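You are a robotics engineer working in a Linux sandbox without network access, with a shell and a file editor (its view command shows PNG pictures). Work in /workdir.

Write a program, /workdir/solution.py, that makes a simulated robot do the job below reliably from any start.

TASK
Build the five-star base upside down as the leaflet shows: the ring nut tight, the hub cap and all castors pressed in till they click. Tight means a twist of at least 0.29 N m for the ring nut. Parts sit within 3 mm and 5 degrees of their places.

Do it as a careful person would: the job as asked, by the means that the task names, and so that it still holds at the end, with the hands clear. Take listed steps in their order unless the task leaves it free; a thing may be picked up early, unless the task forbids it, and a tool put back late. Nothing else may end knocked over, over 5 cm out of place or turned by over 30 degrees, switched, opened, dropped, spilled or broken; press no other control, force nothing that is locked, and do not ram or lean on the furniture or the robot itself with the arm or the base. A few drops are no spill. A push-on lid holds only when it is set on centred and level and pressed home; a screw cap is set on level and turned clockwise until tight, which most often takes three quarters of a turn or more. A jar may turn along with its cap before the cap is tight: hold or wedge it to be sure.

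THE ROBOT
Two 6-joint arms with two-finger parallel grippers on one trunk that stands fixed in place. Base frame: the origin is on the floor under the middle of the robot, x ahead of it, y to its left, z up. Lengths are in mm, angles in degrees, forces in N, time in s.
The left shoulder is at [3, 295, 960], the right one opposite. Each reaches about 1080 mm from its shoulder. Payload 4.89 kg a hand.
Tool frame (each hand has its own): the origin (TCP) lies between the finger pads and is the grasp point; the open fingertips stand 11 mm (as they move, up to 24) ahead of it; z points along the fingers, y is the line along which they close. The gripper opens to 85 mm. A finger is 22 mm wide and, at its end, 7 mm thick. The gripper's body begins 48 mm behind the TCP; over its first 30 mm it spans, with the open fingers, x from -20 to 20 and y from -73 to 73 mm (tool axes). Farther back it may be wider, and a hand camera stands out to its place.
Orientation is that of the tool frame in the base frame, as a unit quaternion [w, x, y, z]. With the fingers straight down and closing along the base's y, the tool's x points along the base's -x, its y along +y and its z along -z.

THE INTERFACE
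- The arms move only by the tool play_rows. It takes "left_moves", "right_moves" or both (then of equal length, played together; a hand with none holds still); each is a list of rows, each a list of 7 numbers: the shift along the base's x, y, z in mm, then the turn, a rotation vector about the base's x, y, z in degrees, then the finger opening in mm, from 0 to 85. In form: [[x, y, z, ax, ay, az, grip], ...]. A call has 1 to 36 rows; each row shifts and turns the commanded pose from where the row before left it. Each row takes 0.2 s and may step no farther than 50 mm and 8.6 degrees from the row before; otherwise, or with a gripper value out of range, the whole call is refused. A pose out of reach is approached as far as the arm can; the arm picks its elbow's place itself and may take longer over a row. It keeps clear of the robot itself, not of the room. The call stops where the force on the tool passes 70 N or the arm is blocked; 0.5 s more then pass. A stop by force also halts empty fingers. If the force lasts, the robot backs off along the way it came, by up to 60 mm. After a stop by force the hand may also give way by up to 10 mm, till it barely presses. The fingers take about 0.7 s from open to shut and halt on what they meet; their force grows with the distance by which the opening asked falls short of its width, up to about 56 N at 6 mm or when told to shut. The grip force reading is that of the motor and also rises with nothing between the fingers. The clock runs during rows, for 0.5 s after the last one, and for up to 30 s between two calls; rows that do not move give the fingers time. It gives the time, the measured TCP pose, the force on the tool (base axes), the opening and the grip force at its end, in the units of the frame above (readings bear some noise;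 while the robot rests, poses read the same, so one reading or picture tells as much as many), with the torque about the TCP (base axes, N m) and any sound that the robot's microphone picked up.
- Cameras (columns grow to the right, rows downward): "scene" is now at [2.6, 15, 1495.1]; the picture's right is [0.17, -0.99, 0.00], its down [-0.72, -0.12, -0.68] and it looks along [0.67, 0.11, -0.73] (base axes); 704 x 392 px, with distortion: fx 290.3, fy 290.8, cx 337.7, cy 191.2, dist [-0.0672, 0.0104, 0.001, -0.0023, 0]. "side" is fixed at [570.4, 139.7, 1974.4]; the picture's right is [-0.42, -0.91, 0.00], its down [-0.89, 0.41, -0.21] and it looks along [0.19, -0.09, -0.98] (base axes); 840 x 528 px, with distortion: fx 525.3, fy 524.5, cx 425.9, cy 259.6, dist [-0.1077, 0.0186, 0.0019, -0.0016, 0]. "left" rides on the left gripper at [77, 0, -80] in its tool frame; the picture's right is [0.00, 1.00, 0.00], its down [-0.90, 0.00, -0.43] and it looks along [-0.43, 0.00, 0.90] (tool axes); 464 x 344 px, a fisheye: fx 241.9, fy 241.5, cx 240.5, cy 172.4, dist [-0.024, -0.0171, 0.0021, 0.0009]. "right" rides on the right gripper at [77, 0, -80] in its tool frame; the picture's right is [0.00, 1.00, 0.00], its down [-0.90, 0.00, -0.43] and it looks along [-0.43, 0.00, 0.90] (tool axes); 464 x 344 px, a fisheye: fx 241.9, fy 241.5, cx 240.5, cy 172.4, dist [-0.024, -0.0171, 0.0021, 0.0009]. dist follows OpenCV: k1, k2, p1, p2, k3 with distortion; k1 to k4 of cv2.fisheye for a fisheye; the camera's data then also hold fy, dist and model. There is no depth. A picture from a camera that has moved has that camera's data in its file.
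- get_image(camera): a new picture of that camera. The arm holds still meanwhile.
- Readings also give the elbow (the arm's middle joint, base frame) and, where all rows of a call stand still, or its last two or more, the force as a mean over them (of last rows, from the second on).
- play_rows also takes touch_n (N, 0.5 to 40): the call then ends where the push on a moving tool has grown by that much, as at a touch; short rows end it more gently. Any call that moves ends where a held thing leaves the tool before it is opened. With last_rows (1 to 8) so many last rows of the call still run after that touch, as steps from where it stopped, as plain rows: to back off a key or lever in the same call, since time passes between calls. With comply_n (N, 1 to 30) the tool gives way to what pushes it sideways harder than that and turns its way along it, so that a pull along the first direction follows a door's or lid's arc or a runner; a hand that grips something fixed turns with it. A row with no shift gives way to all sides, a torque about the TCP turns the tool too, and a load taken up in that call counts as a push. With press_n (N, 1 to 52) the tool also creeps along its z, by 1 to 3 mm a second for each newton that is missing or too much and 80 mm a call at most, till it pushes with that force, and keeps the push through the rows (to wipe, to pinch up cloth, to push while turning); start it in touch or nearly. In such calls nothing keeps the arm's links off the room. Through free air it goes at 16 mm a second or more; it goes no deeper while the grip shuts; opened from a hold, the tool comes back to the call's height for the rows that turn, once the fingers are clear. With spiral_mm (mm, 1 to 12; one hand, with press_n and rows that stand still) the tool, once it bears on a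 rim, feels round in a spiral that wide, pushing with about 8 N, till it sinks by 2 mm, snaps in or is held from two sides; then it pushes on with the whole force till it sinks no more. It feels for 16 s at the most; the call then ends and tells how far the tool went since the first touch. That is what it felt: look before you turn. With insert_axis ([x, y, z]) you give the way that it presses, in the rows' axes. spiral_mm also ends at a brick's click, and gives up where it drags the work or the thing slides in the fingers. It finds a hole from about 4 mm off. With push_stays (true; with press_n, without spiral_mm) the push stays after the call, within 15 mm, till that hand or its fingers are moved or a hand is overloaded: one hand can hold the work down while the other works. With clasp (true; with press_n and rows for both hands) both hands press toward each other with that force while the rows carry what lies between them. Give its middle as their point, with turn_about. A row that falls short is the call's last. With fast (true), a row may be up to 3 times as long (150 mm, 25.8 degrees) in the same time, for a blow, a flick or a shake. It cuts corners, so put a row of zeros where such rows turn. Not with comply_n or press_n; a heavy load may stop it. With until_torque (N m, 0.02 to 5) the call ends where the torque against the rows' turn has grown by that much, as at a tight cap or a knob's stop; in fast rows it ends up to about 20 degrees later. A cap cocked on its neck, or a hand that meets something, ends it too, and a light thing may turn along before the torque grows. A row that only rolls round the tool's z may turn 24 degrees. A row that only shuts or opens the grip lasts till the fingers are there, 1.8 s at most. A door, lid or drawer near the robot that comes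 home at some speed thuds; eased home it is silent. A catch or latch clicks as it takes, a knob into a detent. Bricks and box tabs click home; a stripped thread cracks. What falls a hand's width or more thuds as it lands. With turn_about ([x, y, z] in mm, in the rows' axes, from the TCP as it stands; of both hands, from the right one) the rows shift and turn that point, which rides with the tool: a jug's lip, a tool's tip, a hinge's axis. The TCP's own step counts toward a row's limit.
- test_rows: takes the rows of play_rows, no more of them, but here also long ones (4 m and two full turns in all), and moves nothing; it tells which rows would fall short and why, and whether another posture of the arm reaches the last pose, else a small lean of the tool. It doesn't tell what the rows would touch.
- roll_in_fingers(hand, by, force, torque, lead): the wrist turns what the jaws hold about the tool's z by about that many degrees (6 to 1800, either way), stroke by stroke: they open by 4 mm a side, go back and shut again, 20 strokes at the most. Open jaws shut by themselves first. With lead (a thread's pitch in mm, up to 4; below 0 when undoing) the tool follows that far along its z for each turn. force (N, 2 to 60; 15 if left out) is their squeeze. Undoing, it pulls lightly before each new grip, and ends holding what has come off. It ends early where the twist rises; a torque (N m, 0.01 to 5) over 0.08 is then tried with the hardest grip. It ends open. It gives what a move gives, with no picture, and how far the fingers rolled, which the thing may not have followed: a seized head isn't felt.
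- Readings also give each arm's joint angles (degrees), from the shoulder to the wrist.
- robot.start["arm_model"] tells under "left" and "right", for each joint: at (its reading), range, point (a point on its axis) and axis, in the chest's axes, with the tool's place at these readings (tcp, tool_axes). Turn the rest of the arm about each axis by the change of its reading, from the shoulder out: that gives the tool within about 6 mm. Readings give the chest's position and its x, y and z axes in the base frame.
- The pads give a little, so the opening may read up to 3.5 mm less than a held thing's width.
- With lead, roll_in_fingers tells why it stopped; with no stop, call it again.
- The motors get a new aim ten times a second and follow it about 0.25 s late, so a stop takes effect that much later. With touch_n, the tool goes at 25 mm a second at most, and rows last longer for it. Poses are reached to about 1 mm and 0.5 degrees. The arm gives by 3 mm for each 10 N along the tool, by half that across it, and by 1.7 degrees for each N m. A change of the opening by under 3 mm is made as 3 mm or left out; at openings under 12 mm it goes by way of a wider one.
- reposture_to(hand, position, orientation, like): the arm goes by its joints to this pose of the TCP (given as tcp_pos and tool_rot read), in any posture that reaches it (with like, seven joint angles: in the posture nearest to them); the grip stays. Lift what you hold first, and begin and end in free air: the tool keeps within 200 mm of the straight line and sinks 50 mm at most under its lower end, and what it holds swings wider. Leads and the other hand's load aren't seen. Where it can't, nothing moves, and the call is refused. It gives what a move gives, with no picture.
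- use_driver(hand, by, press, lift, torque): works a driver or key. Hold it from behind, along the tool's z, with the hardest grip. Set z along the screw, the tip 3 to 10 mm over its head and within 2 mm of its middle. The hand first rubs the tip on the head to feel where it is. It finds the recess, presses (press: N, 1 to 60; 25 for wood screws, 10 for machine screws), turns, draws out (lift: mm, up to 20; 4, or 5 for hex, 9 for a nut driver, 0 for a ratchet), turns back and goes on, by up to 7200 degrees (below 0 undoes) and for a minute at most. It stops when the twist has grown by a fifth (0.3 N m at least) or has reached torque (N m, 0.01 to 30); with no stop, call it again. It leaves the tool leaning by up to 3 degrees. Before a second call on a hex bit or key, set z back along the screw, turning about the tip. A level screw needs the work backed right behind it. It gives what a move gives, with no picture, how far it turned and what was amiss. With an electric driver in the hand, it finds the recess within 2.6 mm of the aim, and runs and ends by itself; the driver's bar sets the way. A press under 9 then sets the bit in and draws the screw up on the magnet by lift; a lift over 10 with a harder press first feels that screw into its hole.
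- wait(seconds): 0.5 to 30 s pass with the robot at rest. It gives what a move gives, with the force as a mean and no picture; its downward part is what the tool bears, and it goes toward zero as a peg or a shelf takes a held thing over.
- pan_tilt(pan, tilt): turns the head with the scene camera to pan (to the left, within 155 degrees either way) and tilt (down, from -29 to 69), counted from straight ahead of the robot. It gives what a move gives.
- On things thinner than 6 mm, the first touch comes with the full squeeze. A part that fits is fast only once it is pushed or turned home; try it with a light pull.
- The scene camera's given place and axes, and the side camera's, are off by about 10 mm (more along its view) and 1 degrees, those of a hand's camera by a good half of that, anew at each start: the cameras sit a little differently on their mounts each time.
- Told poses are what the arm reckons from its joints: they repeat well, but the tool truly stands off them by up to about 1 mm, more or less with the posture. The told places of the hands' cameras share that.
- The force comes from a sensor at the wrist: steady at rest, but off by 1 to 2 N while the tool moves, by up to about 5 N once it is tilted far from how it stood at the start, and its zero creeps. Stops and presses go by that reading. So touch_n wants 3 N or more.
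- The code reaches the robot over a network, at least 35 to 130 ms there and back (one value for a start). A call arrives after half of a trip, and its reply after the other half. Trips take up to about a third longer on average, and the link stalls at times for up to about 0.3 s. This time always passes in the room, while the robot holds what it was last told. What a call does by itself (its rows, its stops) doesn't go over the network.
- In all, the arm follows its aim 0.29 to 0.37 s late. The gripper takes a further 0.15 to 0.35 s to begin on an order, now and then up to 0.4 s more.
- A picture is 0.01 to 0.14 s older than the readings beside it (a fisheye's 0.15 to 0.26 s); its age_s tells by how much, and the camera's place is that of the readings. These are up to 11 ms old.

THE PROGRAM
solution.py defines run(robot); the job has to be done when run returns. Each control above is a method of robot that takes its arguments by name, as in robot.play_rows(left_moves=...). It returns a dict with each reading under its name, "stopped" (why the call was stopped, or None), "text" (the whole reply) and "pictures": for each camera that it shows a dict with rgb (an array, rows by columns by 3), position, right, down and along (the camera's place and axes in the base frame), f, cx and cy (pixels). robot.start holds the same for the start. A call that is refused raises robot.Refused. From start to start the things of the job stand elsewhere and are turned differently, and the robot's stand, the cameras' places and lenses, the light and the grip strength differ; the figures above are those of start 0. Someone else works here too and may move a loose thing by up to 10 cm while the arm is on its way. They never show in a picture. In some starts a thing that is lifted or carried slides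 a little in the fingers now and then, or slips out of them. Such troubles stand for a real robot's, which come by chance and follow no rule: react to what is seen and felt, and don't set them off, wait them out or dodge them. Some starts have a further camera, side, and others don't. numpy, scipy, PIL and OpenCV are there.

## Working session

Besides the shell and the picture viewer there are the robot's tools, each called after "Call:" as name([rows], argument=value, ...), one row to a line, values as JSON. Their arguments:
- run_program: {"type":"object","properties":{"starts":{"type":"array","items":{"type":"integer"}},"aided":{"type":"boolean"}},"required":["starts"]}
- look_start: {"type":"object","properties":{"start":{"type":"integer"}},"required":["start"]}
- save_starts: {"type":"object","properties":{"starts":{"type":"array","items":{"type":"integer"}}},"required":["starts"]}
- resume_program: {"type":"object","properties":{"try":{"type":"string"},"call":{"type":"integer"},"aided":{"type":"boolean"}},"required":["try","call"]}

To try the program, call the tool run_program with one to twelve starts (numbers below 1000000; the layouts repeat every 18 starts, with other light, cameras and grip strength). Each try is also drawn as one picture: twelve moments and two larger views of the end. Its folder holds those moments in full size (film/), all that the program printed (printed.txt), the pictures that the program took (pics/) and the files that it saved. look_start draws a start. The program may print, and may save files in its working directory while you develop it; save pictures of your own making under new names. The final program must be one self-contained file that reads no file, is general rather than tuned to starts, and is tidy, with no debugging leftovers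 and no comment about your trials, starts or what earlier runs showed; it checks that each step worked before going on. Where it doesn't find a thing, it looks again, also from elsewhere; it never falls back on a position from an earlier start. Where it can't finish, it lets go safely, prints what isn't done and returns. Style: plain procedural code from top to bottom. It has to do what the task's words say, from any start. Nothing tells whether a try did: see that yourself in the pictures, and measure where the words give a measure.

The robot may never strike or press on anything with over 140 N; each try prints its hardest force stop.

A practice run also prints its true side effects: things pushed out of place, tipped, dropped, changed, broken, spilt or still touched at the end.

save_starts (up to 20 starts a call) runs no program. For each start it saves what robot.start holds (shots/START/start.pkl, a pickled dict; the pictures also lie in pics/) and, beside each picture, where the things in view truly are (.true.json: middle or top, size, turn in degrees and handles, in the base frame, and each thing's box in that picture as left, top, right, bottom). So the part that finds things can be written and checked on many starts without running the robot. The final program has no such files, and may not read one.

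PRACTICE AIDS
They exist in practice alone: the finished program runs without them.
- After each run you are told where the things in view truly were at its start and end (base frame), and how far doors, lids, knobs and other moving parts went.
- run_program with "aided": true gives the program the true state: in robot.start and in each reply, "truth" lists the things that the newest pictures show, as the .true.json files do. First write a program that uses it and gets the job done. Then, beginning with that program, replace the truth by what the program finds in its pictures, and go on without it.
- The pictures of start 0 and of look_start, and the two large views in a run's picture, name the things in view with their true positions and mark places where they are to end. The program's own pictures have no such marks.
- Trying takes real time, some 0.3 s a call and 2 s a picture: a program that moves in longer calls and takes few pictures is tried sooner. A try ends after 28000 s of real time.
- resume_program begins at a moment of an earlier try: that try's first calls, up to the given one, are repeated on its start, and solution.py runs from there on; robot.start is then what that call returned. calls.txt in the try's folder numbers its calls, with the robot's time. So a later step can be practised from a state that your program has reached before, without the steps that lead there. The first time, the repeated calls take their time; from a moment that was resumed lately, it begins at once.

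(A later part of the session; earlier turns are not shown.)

```bash
cd /workdir; ls runs | tail -20; wc -l src/*; ls
```

```text
007_start9
008_start0
009_start0
010_start12
010_start13
010_start14
010_start15
011_start16
011_start17
011_start19
011_start21
012_start18
012_start20
012_start22
012_start23
013_start24
013_start26
013_start37
013_start39
mock
  265 src/a_geometry.py
  168 src/b_vision.py
  273 src/c_finding.py
  363 src/d_planning.py
  158 src/e_moving.py
  161 src/f_keeping.py
  324 src/g_building.py
   55 src/z_debug.py
 1767 total
dev
pics
runs
shots
solution.py
src
start0
tmp
```

```bash
cd /workdir; cat src/a_geometry.py src/b_vision.py
```

```text
"""Builds the five-star base upside down, in the order of the leaflet.

Every part is a small model of convex prisms. The hand cameras find the parts by these models,
and the same models keep the hands clear. Lengths are in mm, angles in degrees, forces in N.
"""
from collections import Counter
from functools import lru_cache, partial
from itertools import cycle, product
from operator import attrgetter, itemgetter
from types import SimpleNamespace as Record

import cv2
import numpy as np

# ---------------------------------------------------------------------------------- geometry

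X, Y, Z = np.eye(3)
first = itemgetter(0)


def turn(axis, degrees):
    """The rotation matrix about an axis."""
    return cv2.Rodrigues(np.radians(degrees) * np.asarray(axis, float))[0]


def turn_vector(rotation):
    """The rotation vector of a rotation matrix, in degrees."""
    return np.degrees(cv2.Rodrigues(np.ascontiguousarray(rotation))[0].ravel())


def swing(start, end):
    """The smallest rotation that takes one unit vector to another."""
    axis = np.cross(start, end)
    return turn(unit(axis), np.degrees(np.arctan2(length(axis), np.dot(start, end))))


def frame(place=(0, 0, 0), rotation=np.eye(3)):
    pose = np.eye(4)
    pose[:3, :3], pose[:3, 3] = rotation, place
    return pose


def inverse(pose):
    return frame(-pose[:3, :3].T @ pose[:3, 3], pose[:3, :3].T)


def shifted(pose, shift):
    return frame(pose[:3, 3] + shift, pose[:3, :3])


def turned(pose, rotation, pivot):
    return frame(pivot, rotation) @ shifted(pose, -pivot)


def apply(pose, points):
    return points @ pose[:3, :3].T + pose[:3, 3]


def length(vectors):
    return np.sqrt(np.sum(np.square(vectors), axis=-1))


def unit(vectors):
    return vectors / (length(vectors)[..., None] + 1e-12)


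def angle_between(one, other):
    return np.degrees(np.arccos(np.clip(np.dot(one, other), -1, 1)))


def heading(vector):
    return np.degrees(np.arctan2(vector[1], vector[0]))


def level_move(start, end):
    """The slide and turn on the table that takes one pose to another."""
    rotation = turn(Z, heading((end @ inverse(start))[:3, 0]))
    return shifted(turned(np.eye(4), rotation, start[:3, 3]), (end - start)[:3, 3] * (1, 1, 0))


def wrapped(angle, period=360):
    return (angle + period / 2) % period - period / 2


# ------------------------------------------------------------------------------------ models

TABLE, BOARD, BLACK, GREY, ALLOY, MIRROR, PALE, POCKET, HOLE, WHITE, ORANGE, HAND = range(12)
SHINY = -1                              # looks like alloy where it faces up, else like a mirror
# How each paint may look: its least and most brightness and its warmth of colour (the table has
# 1 of each), then how far it passes for colourless, dark, white and orange.
LOOKS = np.array([(0.6, 1.0, 1, 0, 0, 0, 0), (0.35, 0.55, 1.2, 0, 0, 0, 0),
                  (0.05, 0.3, 0, 1, 1, 0, 0), (0.35, 0.8, 0, 1, 0.1, 0, 0),
                  (0.45, 1.3, 0, 1, 0, 0.3, 0), (0.1, 1.3, np.nan, 0, 0, 0, 0),
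                  (0.1, 1.3, np.nan, 0.7, 0, 0.4, 0), (0.2, 0.44, 0, 1, 0.4, 0, 0),
                  (0, 0.04, np.nan, 0.7, 0.4, 0, 0), (1.01, 1.4, 0.3, 0.9, 0, 0.9, 0),
                  (0.32, 0.7, 3, 0, 0, 0, 1), (0.05, 0.7, 0, 0, 0, 0, 0)])


def prism(outline, low, high, paint, sides=None, pose=np.eye(4)):
    """A convex outline (anticlockwise) drawn out from low to high along the pose's z."""
    outline = np.asarray(outline, float)
    count = len(outline)
    lower, upper = (np.c_[outline, np.full(count, z)] for z in (low, high))
    normals = np.r_[unit(np.cross(np.roll(lower, -1, 0) - lower, Z)), [-Z, Z]] @ pose[:3, :3].T
    lower, upper = apply(pose, lower), apply(pose, upper)
    edges = []
    for i in range(count):
        j = (i + 1) % count
        edges.append((upper[i], upper[j], normals[i], normals[-1]))
        if high - low > 0.5:
            edges.append((lower[i], lower[j], normals[i], normals[-2]))
            edges.append((lower[j], upper[j], normals[i], normals[j]))
    samples = []
    for start, end, one, other in edges:
        pieces = max(1, round(length(end - start) / 3.5))
        samples += [(start + (end - start) * (k + 0.5) / pieces, unit(end - start), one, other)
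                    for k in range(pieces)]
    return Record(normals=normals, offsets=np.sum(normals * np.r_[lower, lower[:1], upper[:1]], 1),
                  paints=[paint if sides is None else sides] * count + [paint] * 2,
                  samples=np.array(samples), corners=np.r_[lower, upper])


def circle(radius, x=0, y=0):
    count = 2 * int(np.clip(3.6 * np.sqrt(radius), 5, 30))
    angles = np.arange(count) * 2 * np.pi / count
    radius *= 1 + (np.pi / count) ** 2 / 3
    return np.c_[x + radius * np.cos(angles), y + radius * np.sin(angles)]


def taper(start, end, half_start, half_end):
    return [(start, -half_start), (end, -half_end), (end, half_end), (start, half_start)]


def box(x0, x1, y0, y1):
    return [(x0, y0), (x1, y0), (x1, y1), (x0, y1)]


def mark(outline, height, paint, pose=np.eye(4)):
    """A flat patch on a face: the mouth of a hole or of a pocket."""
    return prism(outline, height - 0.1, height + 0.1, paint, pose=pose)


def solid(*prisms, middle=None):
    corners = np.concatenate([p.corners for p in prisms])
    middle = (corners.min(0) + corners.max(0)) / 2 if middle is None else np.array(middle, float)
    samples = np.concatenate([p.samples for p in prisms])
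    return Record(normals=np.concatenate([p.normals for p in prisms]).astype(np.float32),
                  offsets=np.concatenate([p.offsets for p in prisms]).astype(np.float32),
                  paints=np.concatenate([p.paints for p in prisms]),
                  firsts=np.cumsum([0] + [len(p.paints) for p in prisms[:-1]]),
                  prisms=prisms, samples=samples, corners=corners, middle=middle,
                  radius=length(corners - middle).max())


def rail(x):
    """Half the width of a leg's beam, x from its first hole."""
    return 15.1 - (x - 30) * 0.0186


PIN, SOCKET = 34.4, 194.4   # from the hub's axis to a leg's first hole, and on to its socket
STEM = np.array([20, 0, -56.4])         # the tip of a castor's stem, from between its wheels
STAR = [turn(Z, 72 * k) for k in range(5)]
FLIP = frame(rotation=turn(X, 180))
AXLE = frame(rotation=turn(X, -90))
HOOD = [(28 * np.cos(a), 28 * np.sin(a)) for a in np.radians(np.linspace(66, 207, 12))]

# Each part has z up as it sits in the finished base, and its origin on its axis.
SHAPES = {
    "hub": solid(prism(circle(62), 0, 4, BLACK), prism(circle(17.1), 4, 49.5, BLACK),
                 prism(circle(17.1), 49.5, 71.3, ALLOY), mark(circle(11.6), 73.3, HOLE),
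                 *[prism(circle(3.2, *(spoke @ X * radius)[:2]), 4, 19.6, SHINY)
                   for spoke in STAR for radius in (PIN, PIN + 18.1)]),
    "leg": solid(prism(taper(-10, 30.2, 13, 13), 5, 29.8, SHINY),
                 prism(taper(30, 186, rail(30), rail(186)), 0, 29.8, SHINY),
                 prism(circle(16, SOCKET), 0, 29.8, SHINY),
                 mark(circle(8.45, SOCKET), 29.8, POCKET),
                 mark(circle(3.8), 29.8, HOLE), mark(circle(3.8, 18.1), 29.8, HOLE),
                 *[mark(taper(x, min(x + 16.3, 179), rail(x) - 3.25, rail(x + 16) - 3.25), 29.8,
                        POCKET) for x in 33.5 + 19.4 * np.arange(8)]),
    "plate": solid(prism(circle(59.6), 0, 3.4, BLACK), prism(circle(24.9), 3.4, 17.8, BLACK),
                   mark(circle(17.6), 17.8, MIRROR)),
    "nut": solid(prism(circle(27.3), 0, 17.6, ORANGE), mark(circle(17.7), 17.6, MIRROR),
                 mark(circle(17.7), 0, MIRROR, FLIP)),
    "cap": solid(prism(circle(10), 0, 10.5, BLACK), prism(circle(18.6), 10.5, 21, BLACK)),
    "bush": solid(prism(circle(7.85), 0, 20, WHITE, PALE),
                  prism(circle(11.9), 20, 27, WHITE, PALE),
                  mark(circle(5.6), 27, HOLE), mark(circle(5.6), 0, HOLE, FLIP)),
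    "castor": solid(prism(circle(24.7), 6.7, 20.6, GREY, pose=AXLE),
                    prism(circle(24.7), -20.6, -6.7, GREY, pose=AXLE),
                    prism(circle(18.95), -21.5, 21.5, BLACK, pose=AXLE),
                    prism(HOOD, -20, 20, BLACK, pose=AXLE),
                    prism(circle(9.1, STEM[0]), -36, -5, BLACK),
                    prism(circle(5.1, STEM[0]), STEM[2], -36, ALLOY, PALE), middle=(0, 0, 0)),
    "leg board": solid(prism(box(-203, 203, -150, 150), 0, 9, BOARD),
                       prism(circle(16, 130, -108), 9, 22, BOARD)),
    "castor board": solid(prism(box(-129, 129, -151, 151), 0, 9, BOARD),
                          *[prism(circle(14, x, y), 9, 31, BOARD)
                            for x, y in ((95, 113), (95, 13), (10, 113), (10, 13), (10, -87))],
                          *[prism(circle(5, -80, y), 9, 27, BOARD) for y in range(-110, 120, 56)]),
}


def thing(kind, pose, shape=None):
    return Record(kind=kind, pose=pose, shape=shape or SHAPES[kind], fitted=False)


def middle(item):
    return apply(item.pose, item.shape.middle)


def corners(item):
    return apply(item.pose, item.shape.corners)


def skin(item):
    """Points on a part, in its own frame."""
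    return item.shape.samples[::4, 0]


def blocks(items, floor=0):
    """The corners of each prism of the things that stands higher than the floor."""
    every = (apply(item.pose, part.corners) for item in items for part in item.shape.prisms)
    return [block for block in every if block[:, 2].max() > floor]


def cast(items, eye, rays):
    """Distance, paint and surface normal where each unit ray from the eye first meets a thing."""
    far, paint, normal = np.full(len(rays), np.inf), np.full(len(rays), TABLE), 0 * rays + Z
    for item in items:
        shape, towards = item.shape, middle(item) - eye
        near = np.flatnonzero(towards @ towards - (rays @ towards) ** 2 < shape.radius ** 2)
        if not len(near):
            continue
        slope = (rays[near] @ item.pose[:3, :3]).astype(np.float32) @ shape.normals.T
        room = shape.offsets - shape.normals @ apply(inverse(item.pose), eye).astype(np.float32)
        reach = room / np.where(slope == 0, np.float32(1e-9), slope)
        entries = np.where(slope < 0, reach, -np.inf)
        enter = np.maximum.reduceat(entries, shape.firsts, axis=1)
        leave = np.minimum.reduceat(np.where(slope < 0, np.inf, reach), shape.firsts, axis=1)
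        enter = np.where((enter < leave) & (enter > 0), enter, np.inf).min(1)
        hit = enter < far[near]
        face = np.argmax(entries[hit] == enter[hit, None], axis=1)
        near = near[hit]
        far[near], paint[near] = enter[hit], shape.paints[face]
        normal[near] = shape.normals[face] @ item.pose[:3, :3].T
    return far, np.where(paint == SHINY, np.where(normal[:, 2] > 0.7, ALLOY, MIRROR), paint), normal


def fingertip(opening):
    """How far the fingertips stand ahead of the TCP."""
    return np.sqrt(57.15 ** 2 - (opening / 2 - 5.1) ** 2) - 32.2


@lru_cache
def hand_shape(opening):
    """The fingers, their links and the gripper's body in the tool frame."""
    half, tip = opening / 2, fingertip(opening)
    parts = [prism(circle(38), -150, -72, HAND), prism(box(-20, 20, -14, 14), -72, -50, HAND)]
    for side in (1, -1):
        pose = frame(rotation=np.array([side * Y, Z, side * X]).T)
        pad = [(half, tip), (half, tip - 38), (half + 15, tip - 38), (half + 7.5, tip)]
        link = [(half + 6, tip - 38), (half, tip - 45), (5, -75), (50, -92),
                (half + 32, tip - 53), (half + 28, tip - 44)]
        parts += [prism(pad, -11, 11, HAND, pose=pose), prism(link, -18, 18, HAND, pose=pose)]
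    return solid(*parts)
# ------------------------------------------------------------------------------------ seeing

HANDS = ("left", "right")
MOUNT = {hand: np.eye(4) for hand in HANDS}     # each camera's true place in its told frame
WOOD = {}                                       # the table's colour as each camera sees it


def new_view(hand, picture, tool, opening):
    axes = np.array([picture["right"], picture["down"], picture["along"]], float).T
    left, _, right = np.linalg.svd(axes)
    return Record(hand=hand, told=frame(picture["position"], left @ right), maps=None,
                  rgb=np.asarray(picture["rgb"]), bend=np.array(picture["dist"], float),
                  focus=np.array([picture["f"], picture["fy"]]),
                  centre=np.array([picture["cx"], picture["cy"]]),
                  gripper=thing("hand", tool, hand_shape(round(opening))))


def camera(view):
    return view.told @ MOUNT[view.hand]


def project(view, points):
    """The pixels of points in a fisheye picture."""
    local = apply(inverse(camera(view)), points)
    aside = length(local[..., :2]) + 1e-9
    angle = np.minimum(np.arctan2(aside, local[..., 2]), 1.3)
    bent = angle * (1 + angle ** 2 * np.polyval(view.bend[::-1], angle ** 2))
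    return local[..., :2] * (bent / aside)[..., None] * view.focus + view.centre


def in_picture(view, pixels):
    size = np.array(view.rgb.shape[1::-1])
    return (np.all((pixels > 5) & (pixels < size - 6), axis=-1)
            & (length((pixels - view.centre) / view.focus) < 0.95))


def sample(image, pixels):
    return cv2.remap(image, pixels.astype(np.float32), None, cv2.INTER_LINEAR)


def learn_wood(views):
    """Takes the commonest light colour in the upper halves of the pictures for the table's."""
    for hand in HANDS:
        colours = np.concatenate([v.rgb[20:190:4, 60:400:4].reshape(-1, 3)
                                  for v in views if v.hand == hand]) + 1.0
        light = colours[colours.sum(1) > np.percentile(colours.sum(1), 70)]
        WOOD[hand] = np.median(light, axis=0)


def maps(view):
    """Brightness and warmth for finding edges, and how much each pixel is like each paint."""
    if view.maps is None:
        rgb = cv2.GaussianBlur(view.rgb.astype(np.float32), (0, 0), 0.7)
        red, green, blue = cv2.split((rgb + 4) / (WOOD[view.hand] + 4).astype(np.float32))
        light = (red + green + blue) / 3
        warmth = np.log(red / blue)
        neutral = (ramp(warmth, -0.04, -0.14) * ramp(warmth, -0.56, -0.44)
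                   * ramp(np.log(green ** 2 / (red * blue)), 0.26, 0.14))
        likeness = [neutral, neutral * ramp(light, 0.42, 0.26), neutral * ramp(light, 0.6, 0.9),
                    ramp(warmth, 0.7, 1.0)]
        view.maps = Record(edges=cv2.merge([light, red - 0.72 * blue]), paints=cv2.merge(likeness),
                           warmth=warmth)
    return view.maps


def ramp(values, none, full):
    return np.clip((values - none) / (full - none), 0, 1).astype(np.float32)


def outline(view, item, others):
    """The thing's edges that the view should show, with the change of look across each."""
    eye = camera(view)[:3, 3]
    points, along, one, other = np.moveaxis(item.shape.samples, 1, 0)
    sight = points - apply(inverse(item.pose), eye)
    faces_one, faces_other = np.sum(one * sight, 1) < 0, np.sum(other * sight, 1) < 0
    keep = (faces_one != faces_other) | (faces_one & (np.sum(one * other, 1) < 0.6))
    keep &= in_picture(view, project(view, apply(item.pose, points)))
    points, along = points[keep], along[keep]
    sight = apply(item.pose, points) - eye
    across = unit(np.cross(sight, along @ item.pose[:3, :3].T))
    step = across * length(sight)[:, None] * 1.2 / view.focus[0]
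    scene = [item, view.gripper] + [o for o in others if o is not item]
    far, paint, normal = (np.split(found, 3) for found in
                          cast(scene, eye, unit(np.r_[sight, sight - step, sight + step])))
    before, after = LOOKS[paint[1]], LOOKS[paint[2]]
    lighter = 1.0 * (after[:, 0] > before[:, 1]) - (after[:, 1] < before[:, 0])
    warmer = np.nan_to_num(after[:, 2] - before[:, 2])
    warmer = np.sign(warmer) * (abs(warmer) > 0.5)
    keep = (far[0] > length(sight) - 1) & (paint[1] != HAND) & (paint[2] != HAND)
    keep &= (paint[1] != paint[2]) | (np.sum(normal[1] * normal[2], 1) < 0.6)
    weight = np.where((lighter != 0) | (warmer != 0), 1, 0.3)
    return Record(view=view, item=item, points=points[keep], along=along[keep], across=across[keep],
                  lighter=lighter[keep], warmer=warmer[keep], weight=weight[keep])


def find_edges(line, reach):
    """Looks across each expected edge for the picture's own, up to reach pixels away."""
    view, pose = line.view, line.item.pose
    points = apply(pose, line.points)
    pixels = project(view, points)
    along = unit(project(view, points + 0.1 * line.along @ pose[:3, :3].T) - pixels)
    line.normal = along[:, ::-1] * (1, -1)
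    side = np.sum((project(view, points + 0.1 * line.across) - pixels) * line.normal, 1)
    line.normal *= np.sign(side)[:, None]
    steps = np.arange(-reach - 1.5, reach + 1.51, 0.5)
    strip = pixels[:, None] + steps[:, None] * line.normal[:, None]
    profile = sum(sample(maps(view).edges, strip + k * along[:, None]) for k in (-1, 0, 1)) / 3
    rise, steps = profile[:, 4:] - profile[:, :-4], steps[2:-2]
    lighter = np.where(line.lighter[:, None] == 0, abs(rise[..., 0]),
                       np.maximum(rise[..., 0] * line.lighter[:, None], 0))
    strength = np.hypot(lighter, 2 * np.maximum(rise[..., 1] * line.warmer[:, None], 0))
    peaks = (strength[:, 1:-1] >= strength[:, :-2]) & (strength[:, 1:-1] > strength[:, 2:])
    merit = np.sqrt(strength[:, 1:-1]) * peaks * np.exp(-0.7 * (steps[1:-1] / reach) ** 2)
    rows, best = np.arange(len(points)), np.argmax(merit, axis=1) + 1
    low, top, high = (strength[rows, best + k] for k in (-1, 0, 1))
    offset = steps[best] + np.clip(0.25 * (low - high) / np.minimum(low + high - 2 * top, -1e-6),
                                   -0.5, 0.5)
    line.found = pixels + offset[:, None] * line.normal
    line.trust = line.weight * ramp(top, 0.03, 0.12) * peaks.any(1)


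def edge_errors(line):
    """How many pixels each edge is off, and how that changes with a shift of its point."""
    points = apply(line.item.pose, line.points)
    pixels = project(line.view, points + np.r_[[0 * X], 0.1 * np.eye(3)][:, None])
    errors = np.sum((pixels - line.found) * line.normal, axis=-1)
    return errors[0], (errors[1:] - errors[0]).T / 0.1, points


def fit(items, views, others, slack, axes=np.eye(3), reaches=(6, 4, 2.5, 2), calibrate=None):
    """Moves things as one till their edges lie on the pictures'; gives the share that match.

    slack is how far they are likely to be off along and about the axes (three mm, three degrees).
    With calibrate, that hand's camera is moved on its mount as well.
    """
    spread = np.r_[slack, [8, 8, 8, 1.5, 1.5, 1.5] if calibrate else []]
    moved, score = np.zeros(len(spread)), 0
    for reach in reaches:
        lines = [outline(view, item, others) for view, item in product(views, items)]
        lines = [line for line in lines if len(line.points)]
        if sum(line.weight.sum() for line in lines) < 10:
            return 0
        for line in lines:
            find_edges(line, reach)
        trust = np.concatenate([line.trust for line in lines])
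        for _ in range(4):
            errors, slopes, pivot = [], [], middle(items[0])
            for line in lines:
                error, slope, points = edge_errors(line)
                columns = [slope @ axes, np.radians(np.cross(points - pivot, slope)) @ axes]
                if calibrate:
                    eye = camera(line.view)
                    columns += [-slope @ eye[:3, :3],
                                -np.radians(np.cross(points - eye[:3, 3], slope)) @ eye[:3, :3]]
                errors.append(error)
                slopes.append(np.hstack(columns))
            errors, slopes = np.concatenate(errors), np.concatenate(slopes)
            weighted = slopes.T * trust / (1 + (errors / (0.3 * reach)) ** 2) / 4
            step = -np.linalg.solve(weighted @ slopes + np.diag(spread ** -2.0),
                                    weighted @ errors + moved / spread ** 2)
            moved += step
            for item in items:
                item.pose = shifted(turned(item.pose, turn(axes @ step[3:6], 1), pivot),
                                    axes @ step[:3])
            if calibrate:
                MOUNT[calibrate] = MOUNT[calibrate] @ frame(step[6:9], turn(step[9:], 1))
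        score = trust @ ramp(abs(errors), 1.6, 0.8) / sum(line.weight.sum() for line in lines)
    return score
```

```bash
cd /workdir; cat src/c_finding.py
```

```text
# ----------------------------------------------------------------------------------- finding

TOP = 740                                       # the height of the table
SCENE = Record(parts=[], boards=[], backdrop=[], area=None, surveyed=False, tight=False)
COUNTS = {"hub": 1, "plate": 1, "leg": 5, "castor": 5, "nut": 1, "bush": 5, "cap": 1}
ROUND = ("plate", "nut", "cap", "bush")
# How each part may rest: its turn from upright, and the yaws in which it is looked for.
UPRIGHT = (0 * X, [0])
RESTS = {"hub": [(0 * X, range(0, 72, 6))], "plate": [UPRIGHT], "nut": [UPRIGHT],
         "leg": [(0 * X, range(0, 360, 5)), (90 * X, []), (-90 * X, []), (180 * X, [])],
         "castor": [(lean, range(0, 360, step)) for lean, step in
                    ((90 * X, 45), (-90 * X, 45), (93 * Y, 30), (-46.5 * Y, 30), (0 * X, 20))],
         "bush": [UPRIGHT, (78.6 * X, range(0, 360, 20)), (180 * X, [0])],
         "cap": [UPRIGHT, (50.7 * X, range(0, 360, 30)), (180 * X, [0])]}
FLAT = (3, 3, 0.05, 0.05, 0.05, 3)              # the slack of a thing that can only slide
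# Bare metal is dark or white as the light falls, so there the outline has to count.
STRESS = {"leg": (1, 0.3, 0, 1), "bush": (0.8, 0.6, 1, 1)}


def ground(spots, margin=0):
    """The height of the table or, farther than the margin from its edges, of a board."""
    inside = [abs(apply(inverse(board.pose), spots)) + margin < board.shape.corners.max(0)
              for board in SCENE.boards]
    return TOP + 9 * np.any([within[..., 0] & within[..., 1] for within in inside], axis=0)


def resting(kind, rotation, spot):
    """A part, so turned, with its middle over the spot and its lowest point on what is there."""
    item = thing(kind, frame(rotation=rotation))
    shift = spot - middle(item)
    shift[2] = ground(spot) - corners(item)[:, 2].min()
    return thing(kind, shifted(item.pose, shift))


def at_rest(item):
    """The part in the nearest pose in which it can rest on level ground."""
    rotation, up = item.pose[:3, :3], item.pose[2, :3]
    spin = turn(Z, (heading(up) - 90) * (item.kind in ROUND))
    rest = max((spin @ turn(lean, -1) @ Z for lean, _ in RESTS[item.kind]), key=up.dot)
    return resting(item.kind, swing(rotation @ rest, Z) @ rotation, middle(item))


def lattice(centre, half, pitch):
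    """A level grid of points that reaches half (along x, along y) to each side of the centre."""
    rows, columns = (pitch * np.arange(-n, n + 1) for n in np.broadcast_to(half, 2) // pitch)
    return centre + rows[:, None, None] * X + columns[:, None] * Y


def area_round(spot, half):
    """The least and most x and y of a patch of the table."""
    return np.clip(spot[:2] + [[-half], [half]], *SCENE.area)


def visible(view, points, hiding=()):
    """1 for points that lie in the picture with neither the hand nor a hiding block in line."""
    free = np.ones(view.rgb.shape[:2], np.float32)
    for block in [*blocks([view.gripper]), *hiding]:
        hull = cv2.convexHull(np.round(project(view, block) * 4).astype(np.int32))
        cv2.fillConvexPoly(free, hull, 0, shift=2)
    pixels = project(view, points)
    return sample(cv2.erode(free, np.ones((5, 5))), pixels) * in_picture(view, pixels)


def clarity(view, item):
    """How well a view shows a thing: 1 for all of it from 300 mm straight above."""
    sight = camera(view)[:3, 3] - middle(item)
    shown = visible(view, apply(item.pose, item.shape.samples[None, ::5, 0])).mean()
    return 300 * shown ** 2 * sight[2] / length(sight) ** 2


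def best_views(views, item, count):
    return sorted(views, key=lambda view: clarity(view, item), reverse=True)[:count]


def mosaic(views, points, layer, hiding=()):
    """A map's values on a grid of points, each from the view most nearly above it, and which
    points were seen at all."""
    values, best = None, np.zeros(points.shape[:2])
    for view in views:
        steep = unit(camera(view)[:3, 3] - points)[..., 2] * visible(view, points, hiding)
        seen = sample(getattr(maps(view), layer), project(view, points))
        values = 0 * seen if values is None else values
        better = steep > np.maximum(best, 0.45)
        values[better], best[better] = seen[better], steep[better]
    return values, np.float32(best > 0)


def extent(kind):
    """Half the size of the patch in which a part and its surround are compared with a view."""
    return 1.05 * SHAPES[kind].radius + 14


def agreement(item, eye, centre, pitch, paints, seen):
    """For each shift of a part over a map: its paints' overlap with the map's, and their sum."""
    rays = unit(lattice(centre, extent(item.kind), pitch) - eye)
    paint = cast([item], eye, rays.reshape(-1, 3))[1].reshape(rays.shape[:2])
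    stress = np.float32(STRESS.get(item.kind, (1, 0.8, 0.3, 1)))
    expected, paints = np.float32(LOOKS[paint, 3:]) * stress, paints * stress
    rim = np.ones((2 * int(6 / pitch) + 1,) * 2)
    window = cv2.dilate(np.float32(paint != TABLE), rim) * (paint != MIRROR)
    weights = cv2.merge([window, np.sum(expected ** 2, -1)])
    total = cv2.matchTemplate(cv2.merge([np.sum(paints ** 2, -1), 0.8 * seen + 0.2]), weights,
                              cv2.TM_CCORR)
    return np.array([2 * cv2.matchTemplate(paints, expected, cv2.TM_CCORR), total])


def guesses(kind, views, others, area, rise=0):
    """Poses within the area, best first, that suit the paints as seen from above: at rest on the
    ground, or so far above it."""
    pitch, found = np.clip(SHAPES[kind].radius // 10, 3, 5), []
    for lean, yaws in filter(itemgetter(1), RESTS[kind]):
        height = np.ptp((SHAPES[kind].corners @ turn(lean, -1))[:, 2])
        level = np.r_[area.mean(0), TOP + rise + (20 if kind == "hub" else height + 3)]
        points = lattice(level, np.ptp(area, axis=0) / 2 + extent(kind), pitch)
        layer = mosaic(views, points, "paints", blocks(others, TOP + rise + 3))
        for rotation in (turn(Z, yaw) @ turn(lean, 1) for yaw in yaws):
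            item = resting(kind, rotation, level)
            score = np.divide(*agreement(item, level + 2000 * Z, level, pitch, *layer))
            for peak in np.argwhere((score == cv2.dilate(score, np.ones((7, 7)))) & (score > 0.25)):
                spot = np.r_[level[:2] + pitch * (peak - np.array(score.shape) // 2), TOP]
                found.append(Record(score=score[tuple(peak)], rotation=rotation, spot=spot))
    return sorted(found, key=lambda guess: -guess.score)


def perched(item):
    """Poses in which a part lies on other things, with one side or all of it."""
    level, poses = at_rest(item), []
    along = turn(Z, heading(level.pose[:3, 0]))
    for rise, axis in product((6, 15, 30), (0 * X, X, Y, -X, -Y)):
        tilt = turn(along @ axis, np.degrees(np.arctan2(rise, item.shape.radius)))
        poses.append(shifted(turned(level.pose, tilt, middle(level)), rise * Z))
    return poses


def castor_poses(pose):
    """Batches of poses in which a castor's wheels look much the same and its stem doesn't."""
    axle, centre = pose[:3, 1], pose[:3, 3]
    level = turned(pose, swing(axle, unit(axle * (Z if abs(axle[2]) > 0.5 else X + Y))), centre)
    for start in [pose] + [turned(level, turn(axis, 14), centre) for axis in (X, Y, -X, -Y)]:
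        yield [[start @ frame(rotation=turn(Z, side) @ turn(Y, spin)) for spin in range(0, 360, 15)]
               for side in (0, 180)]


def support(item, views, others, share):
    """How much speaks for a pose with that share of matching edges: more edges count more."""
    return (3 * share - 1) * sum(outline(view, item, others).weight.sum() for view in views)


def right_way_round(leg, views, others):
    """The leg on that face and with that end ahead for which the views show most of its edges."""
    rivals = [thing("leg", leg.pose @ turned(np.eye(4), turn(Z, end) @ turn(X, roll),
                                             leg.shape.middle))
              for end, roll in product((0, 180), (0, 90, 180, 270))]
    return max(rivals, key=lambda rival: support(
        rival, views, others, fit([rival], views, others, (4, 4, 3, 3, 3, 3), reaches=(5, 3, 2))))


def recognise(rivals, views, others, reach):
    """Of rival poses of one part, each within reach of the truth, fits the best; gives it with
    its merit, which is 1 where all its edges and paints are seen as they should be."""
    kind, spot = rivals[0].kind, middle(rivals[0])
    views, pitch = best_views(views, rivals[0], 3), np.clip(SHAPES[kind].radius / 30, 1, 3)
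    wide = lattice(spot, extent(kind) + reach, pitch)
    hiding = [block for block in blocks(others, corners(rivals[0])[:, 2].min() + 3)
              if length((block.mean(0) - spot)[:2]) > 8]
    layers = [(camera(view)[:3, 3], mosaic([view], wide, "paints", hiding)) for view in views[:2]]

    def slide(pose):
        if kind == "castor" and abs(pose[2, 1]) < 0.5 and pose[2, 3] > ground(spot) + 42:
            pose = frame(pose[:3, 3], turn(Z, heading(pose[:3, 1]) - 90))   # upright in a post
        item = thing(kind, pose)
        centre = np.r_[middle(item)[:2], spot[2]]
        score = np.divide(*sum(agreement(item, eye, centre, pitch, *seen) for eye, seen in layers))
        peak = np.unravel_index(np.argmax(score), score.shape)
        shift = spot - centre + np.r_[pitch * (peak - np.array(score.shape) // 2), 0]
        return score[peak], thing(kind, shifted(pose, shift))

    def settle(poses, lean):
        fitted, tried = [], []
        for _, item in sorted(map(slide, poses), key=first, reverse=True):
            if len(tried) < 2 and all(length(corners(item) - c).max() > 8 for c in tried):
                tried.append(corners(item))
                tilt = min(lean, 2) if item.pose[2, 2] > 0.999 else lean
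                edges = fit([item], views, others, (5, 5, 4, tilt, tilt, 8), reaches=(7, 4, 3, 2))
                buried = np.max(ground(corners(item), 8) - corners(item)[:, 2])
                fitted.append((edges * slide(item.pose)[0] * ramp(buried, 20, 4), item))
        return max(fitted, key=first)

    lean = 8 if kind == "castor" else 3 if kind in ("bush", "cap") else 1
    best = settle([rival.pose for rival in rivals], lean)
    if kind in ("bush", "cap") or (kind == "castor" and best[0] < 0.55):
        for rest, yaws in RESTS[kind]:
            poses = [resting(kind, turn(Z, yaw) @ turn(rest, 1), spot).pose for yaw in yaws]
            best = max(best, settle(poses, lean), key=first)
    if best[0] < 0.15:
        return best
    if kind == "castor":
        for batches in castor_poses(best[1].pose):
            best = max(best, *(settle(poses, 8) for poses in batches), key=first)
            if best[0] > 0.5:
                break
        return best
    if best[0] < 0.55:
        merit, item = settle(perched(best[1]), 5)
        best = (merit, item) if merit > 1.15 * best[0] else best
    if kind == "leg" and (best[0] < 0.55 or best[1].pose[2, 2] < 0.99):
        best = settle([right_way_round(best[1], views, others).pose], 3)
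    level_off(best[1], views, others)
    return best


def level_off(item, views, others):
    """Sets a part exactly as it rests on level ground, if the views agree as well with that."""
    level = at_rest(item)
    if length(corners(level) - corners(item)).max() < 6:
        score = fit([level], views, others, FLAT, reaches=(4, 2.5, 2))
        if score > 0.92 * fit([item], views, others, [1] * 6, reaches=(2,)):
            item.pose = level.pose


def search(kind, views, others, count, area, rise=0):
    """Looks through the views for up to count parts of a kind, besides the things known."""
    left, found = guesses(kind, views, others, area, rise), []
    for _ in range(count + 6):
        if not left or sum(merit > 0.5 for merit, _ in found) == count:
            break
        spot, known = left[0].spot, others + [item for _, item in found]
        rivals = [thing(kind, shifted(resting(kind, guess.rotation, spot).pose, rise * Z))
                  for guess in left if length(guess.spot - spot) < 20][:16]
        merit, item = recognise(rivals, views, known, 24)
        left = [guess for guess in left if length(guess.spot - spot) > 24]
        trace("   search", rise, round(merit, 2), say(item))  #DBG
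        if merit > (0.4 if rise else 0.3) and not any(clash(item, other) for other in known):
            found.append((merit, item))
            item.merit = merit  #DBG
            footprint = cv2.convexHull(np.float32(corners(item)[:, :2]))
            left = [g for g in left if cv2.pointPolygonTest(footprint, g.spot[:2], True) < -8]
    return [item for _, item in sorted(found, key=first, reverse=True)[:count]]


def clash(item, other):
    """Whether a good part of one thing lies within the other, so that they can't both be there."""
    points = apply(inverse(other.pose) @ item.pose, 0.7 * skin(item) + 0.3 * item.shape.middle)
    outside = np.maximum.reduceat(points @ other.shape.normals.T - other.shape.offsets,
                                  other.shape.firsts, axis=1)
    return np.mean(outside.min(1) < 0) > 0.3


def find_furniture(views):
    """Finds the table's front edge and the two boards with what stands on them."""
    points = lattice(np.array([780, 140, TOP + 9.0]), (370, 800), 2)
    warmth = mosaic(views, points, "warmth")[0]
    brown = np.uint8((warmth > 0.22) & (warmth < 0.7))
    for operation, size in ((cv2.MORPH_OPEN, 5), (cv2.MORPH_CLOSE, 25)):
        brown = cv2.morphologyEx(brown, operation, np.ones((size, size)))
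    lines = cv2.findContours(brown, cv2.RETR_EXTERNAL, cv2.CHAIN_APPROX_SIMPLE)[0]
    if len(lines) < 2:
        raise RuntimeError("the boards aren't in sight")
    poses = []
    for line in sorted(lines, key=cv2.contourArea)[-2:]:
        centre, _, yaw = cv2.minAreaRect(np.float32(points[line[:, 0, 1], line[:, 0, 0], :2]))
        poses.append(frame([*centre, TOP], turn(Z, wrapped(yaw, 90))))
    right, left = sorted(poses, key=lambda pose: pose[1, 3])
    SCENE.boards = [thing("leg board", left), thing("castor board", right)]
    warmth, seen = mosaic(views, points - 9 * Z, "warmth")
    wood = ((warmth > -0.15) & (seen > 0))[:, 250:550].mean(1)
    front = points[np.argmax(wood > 0.5), 0, 0]
    SCENE.area = np.array([(front, right[1, 3] - 230), (left[0, 3] + 240, left[1, 3] + 190)])
    # What lies behind the boards is not part of the job.
    rear, inner = left[:2, 3] + (218, -150)
    steps = [(rear - 45, inner - 300, 30), (rear, 1000, 70), (rear + 60, 1000, 300)]
    SCENE.backdrop = [thing("backdrop", frame(TOP * Z), solid(
        *[prism(box(x, 1340, -800, y), 0, height, BOARD) for x, y, height in steps]))]
```

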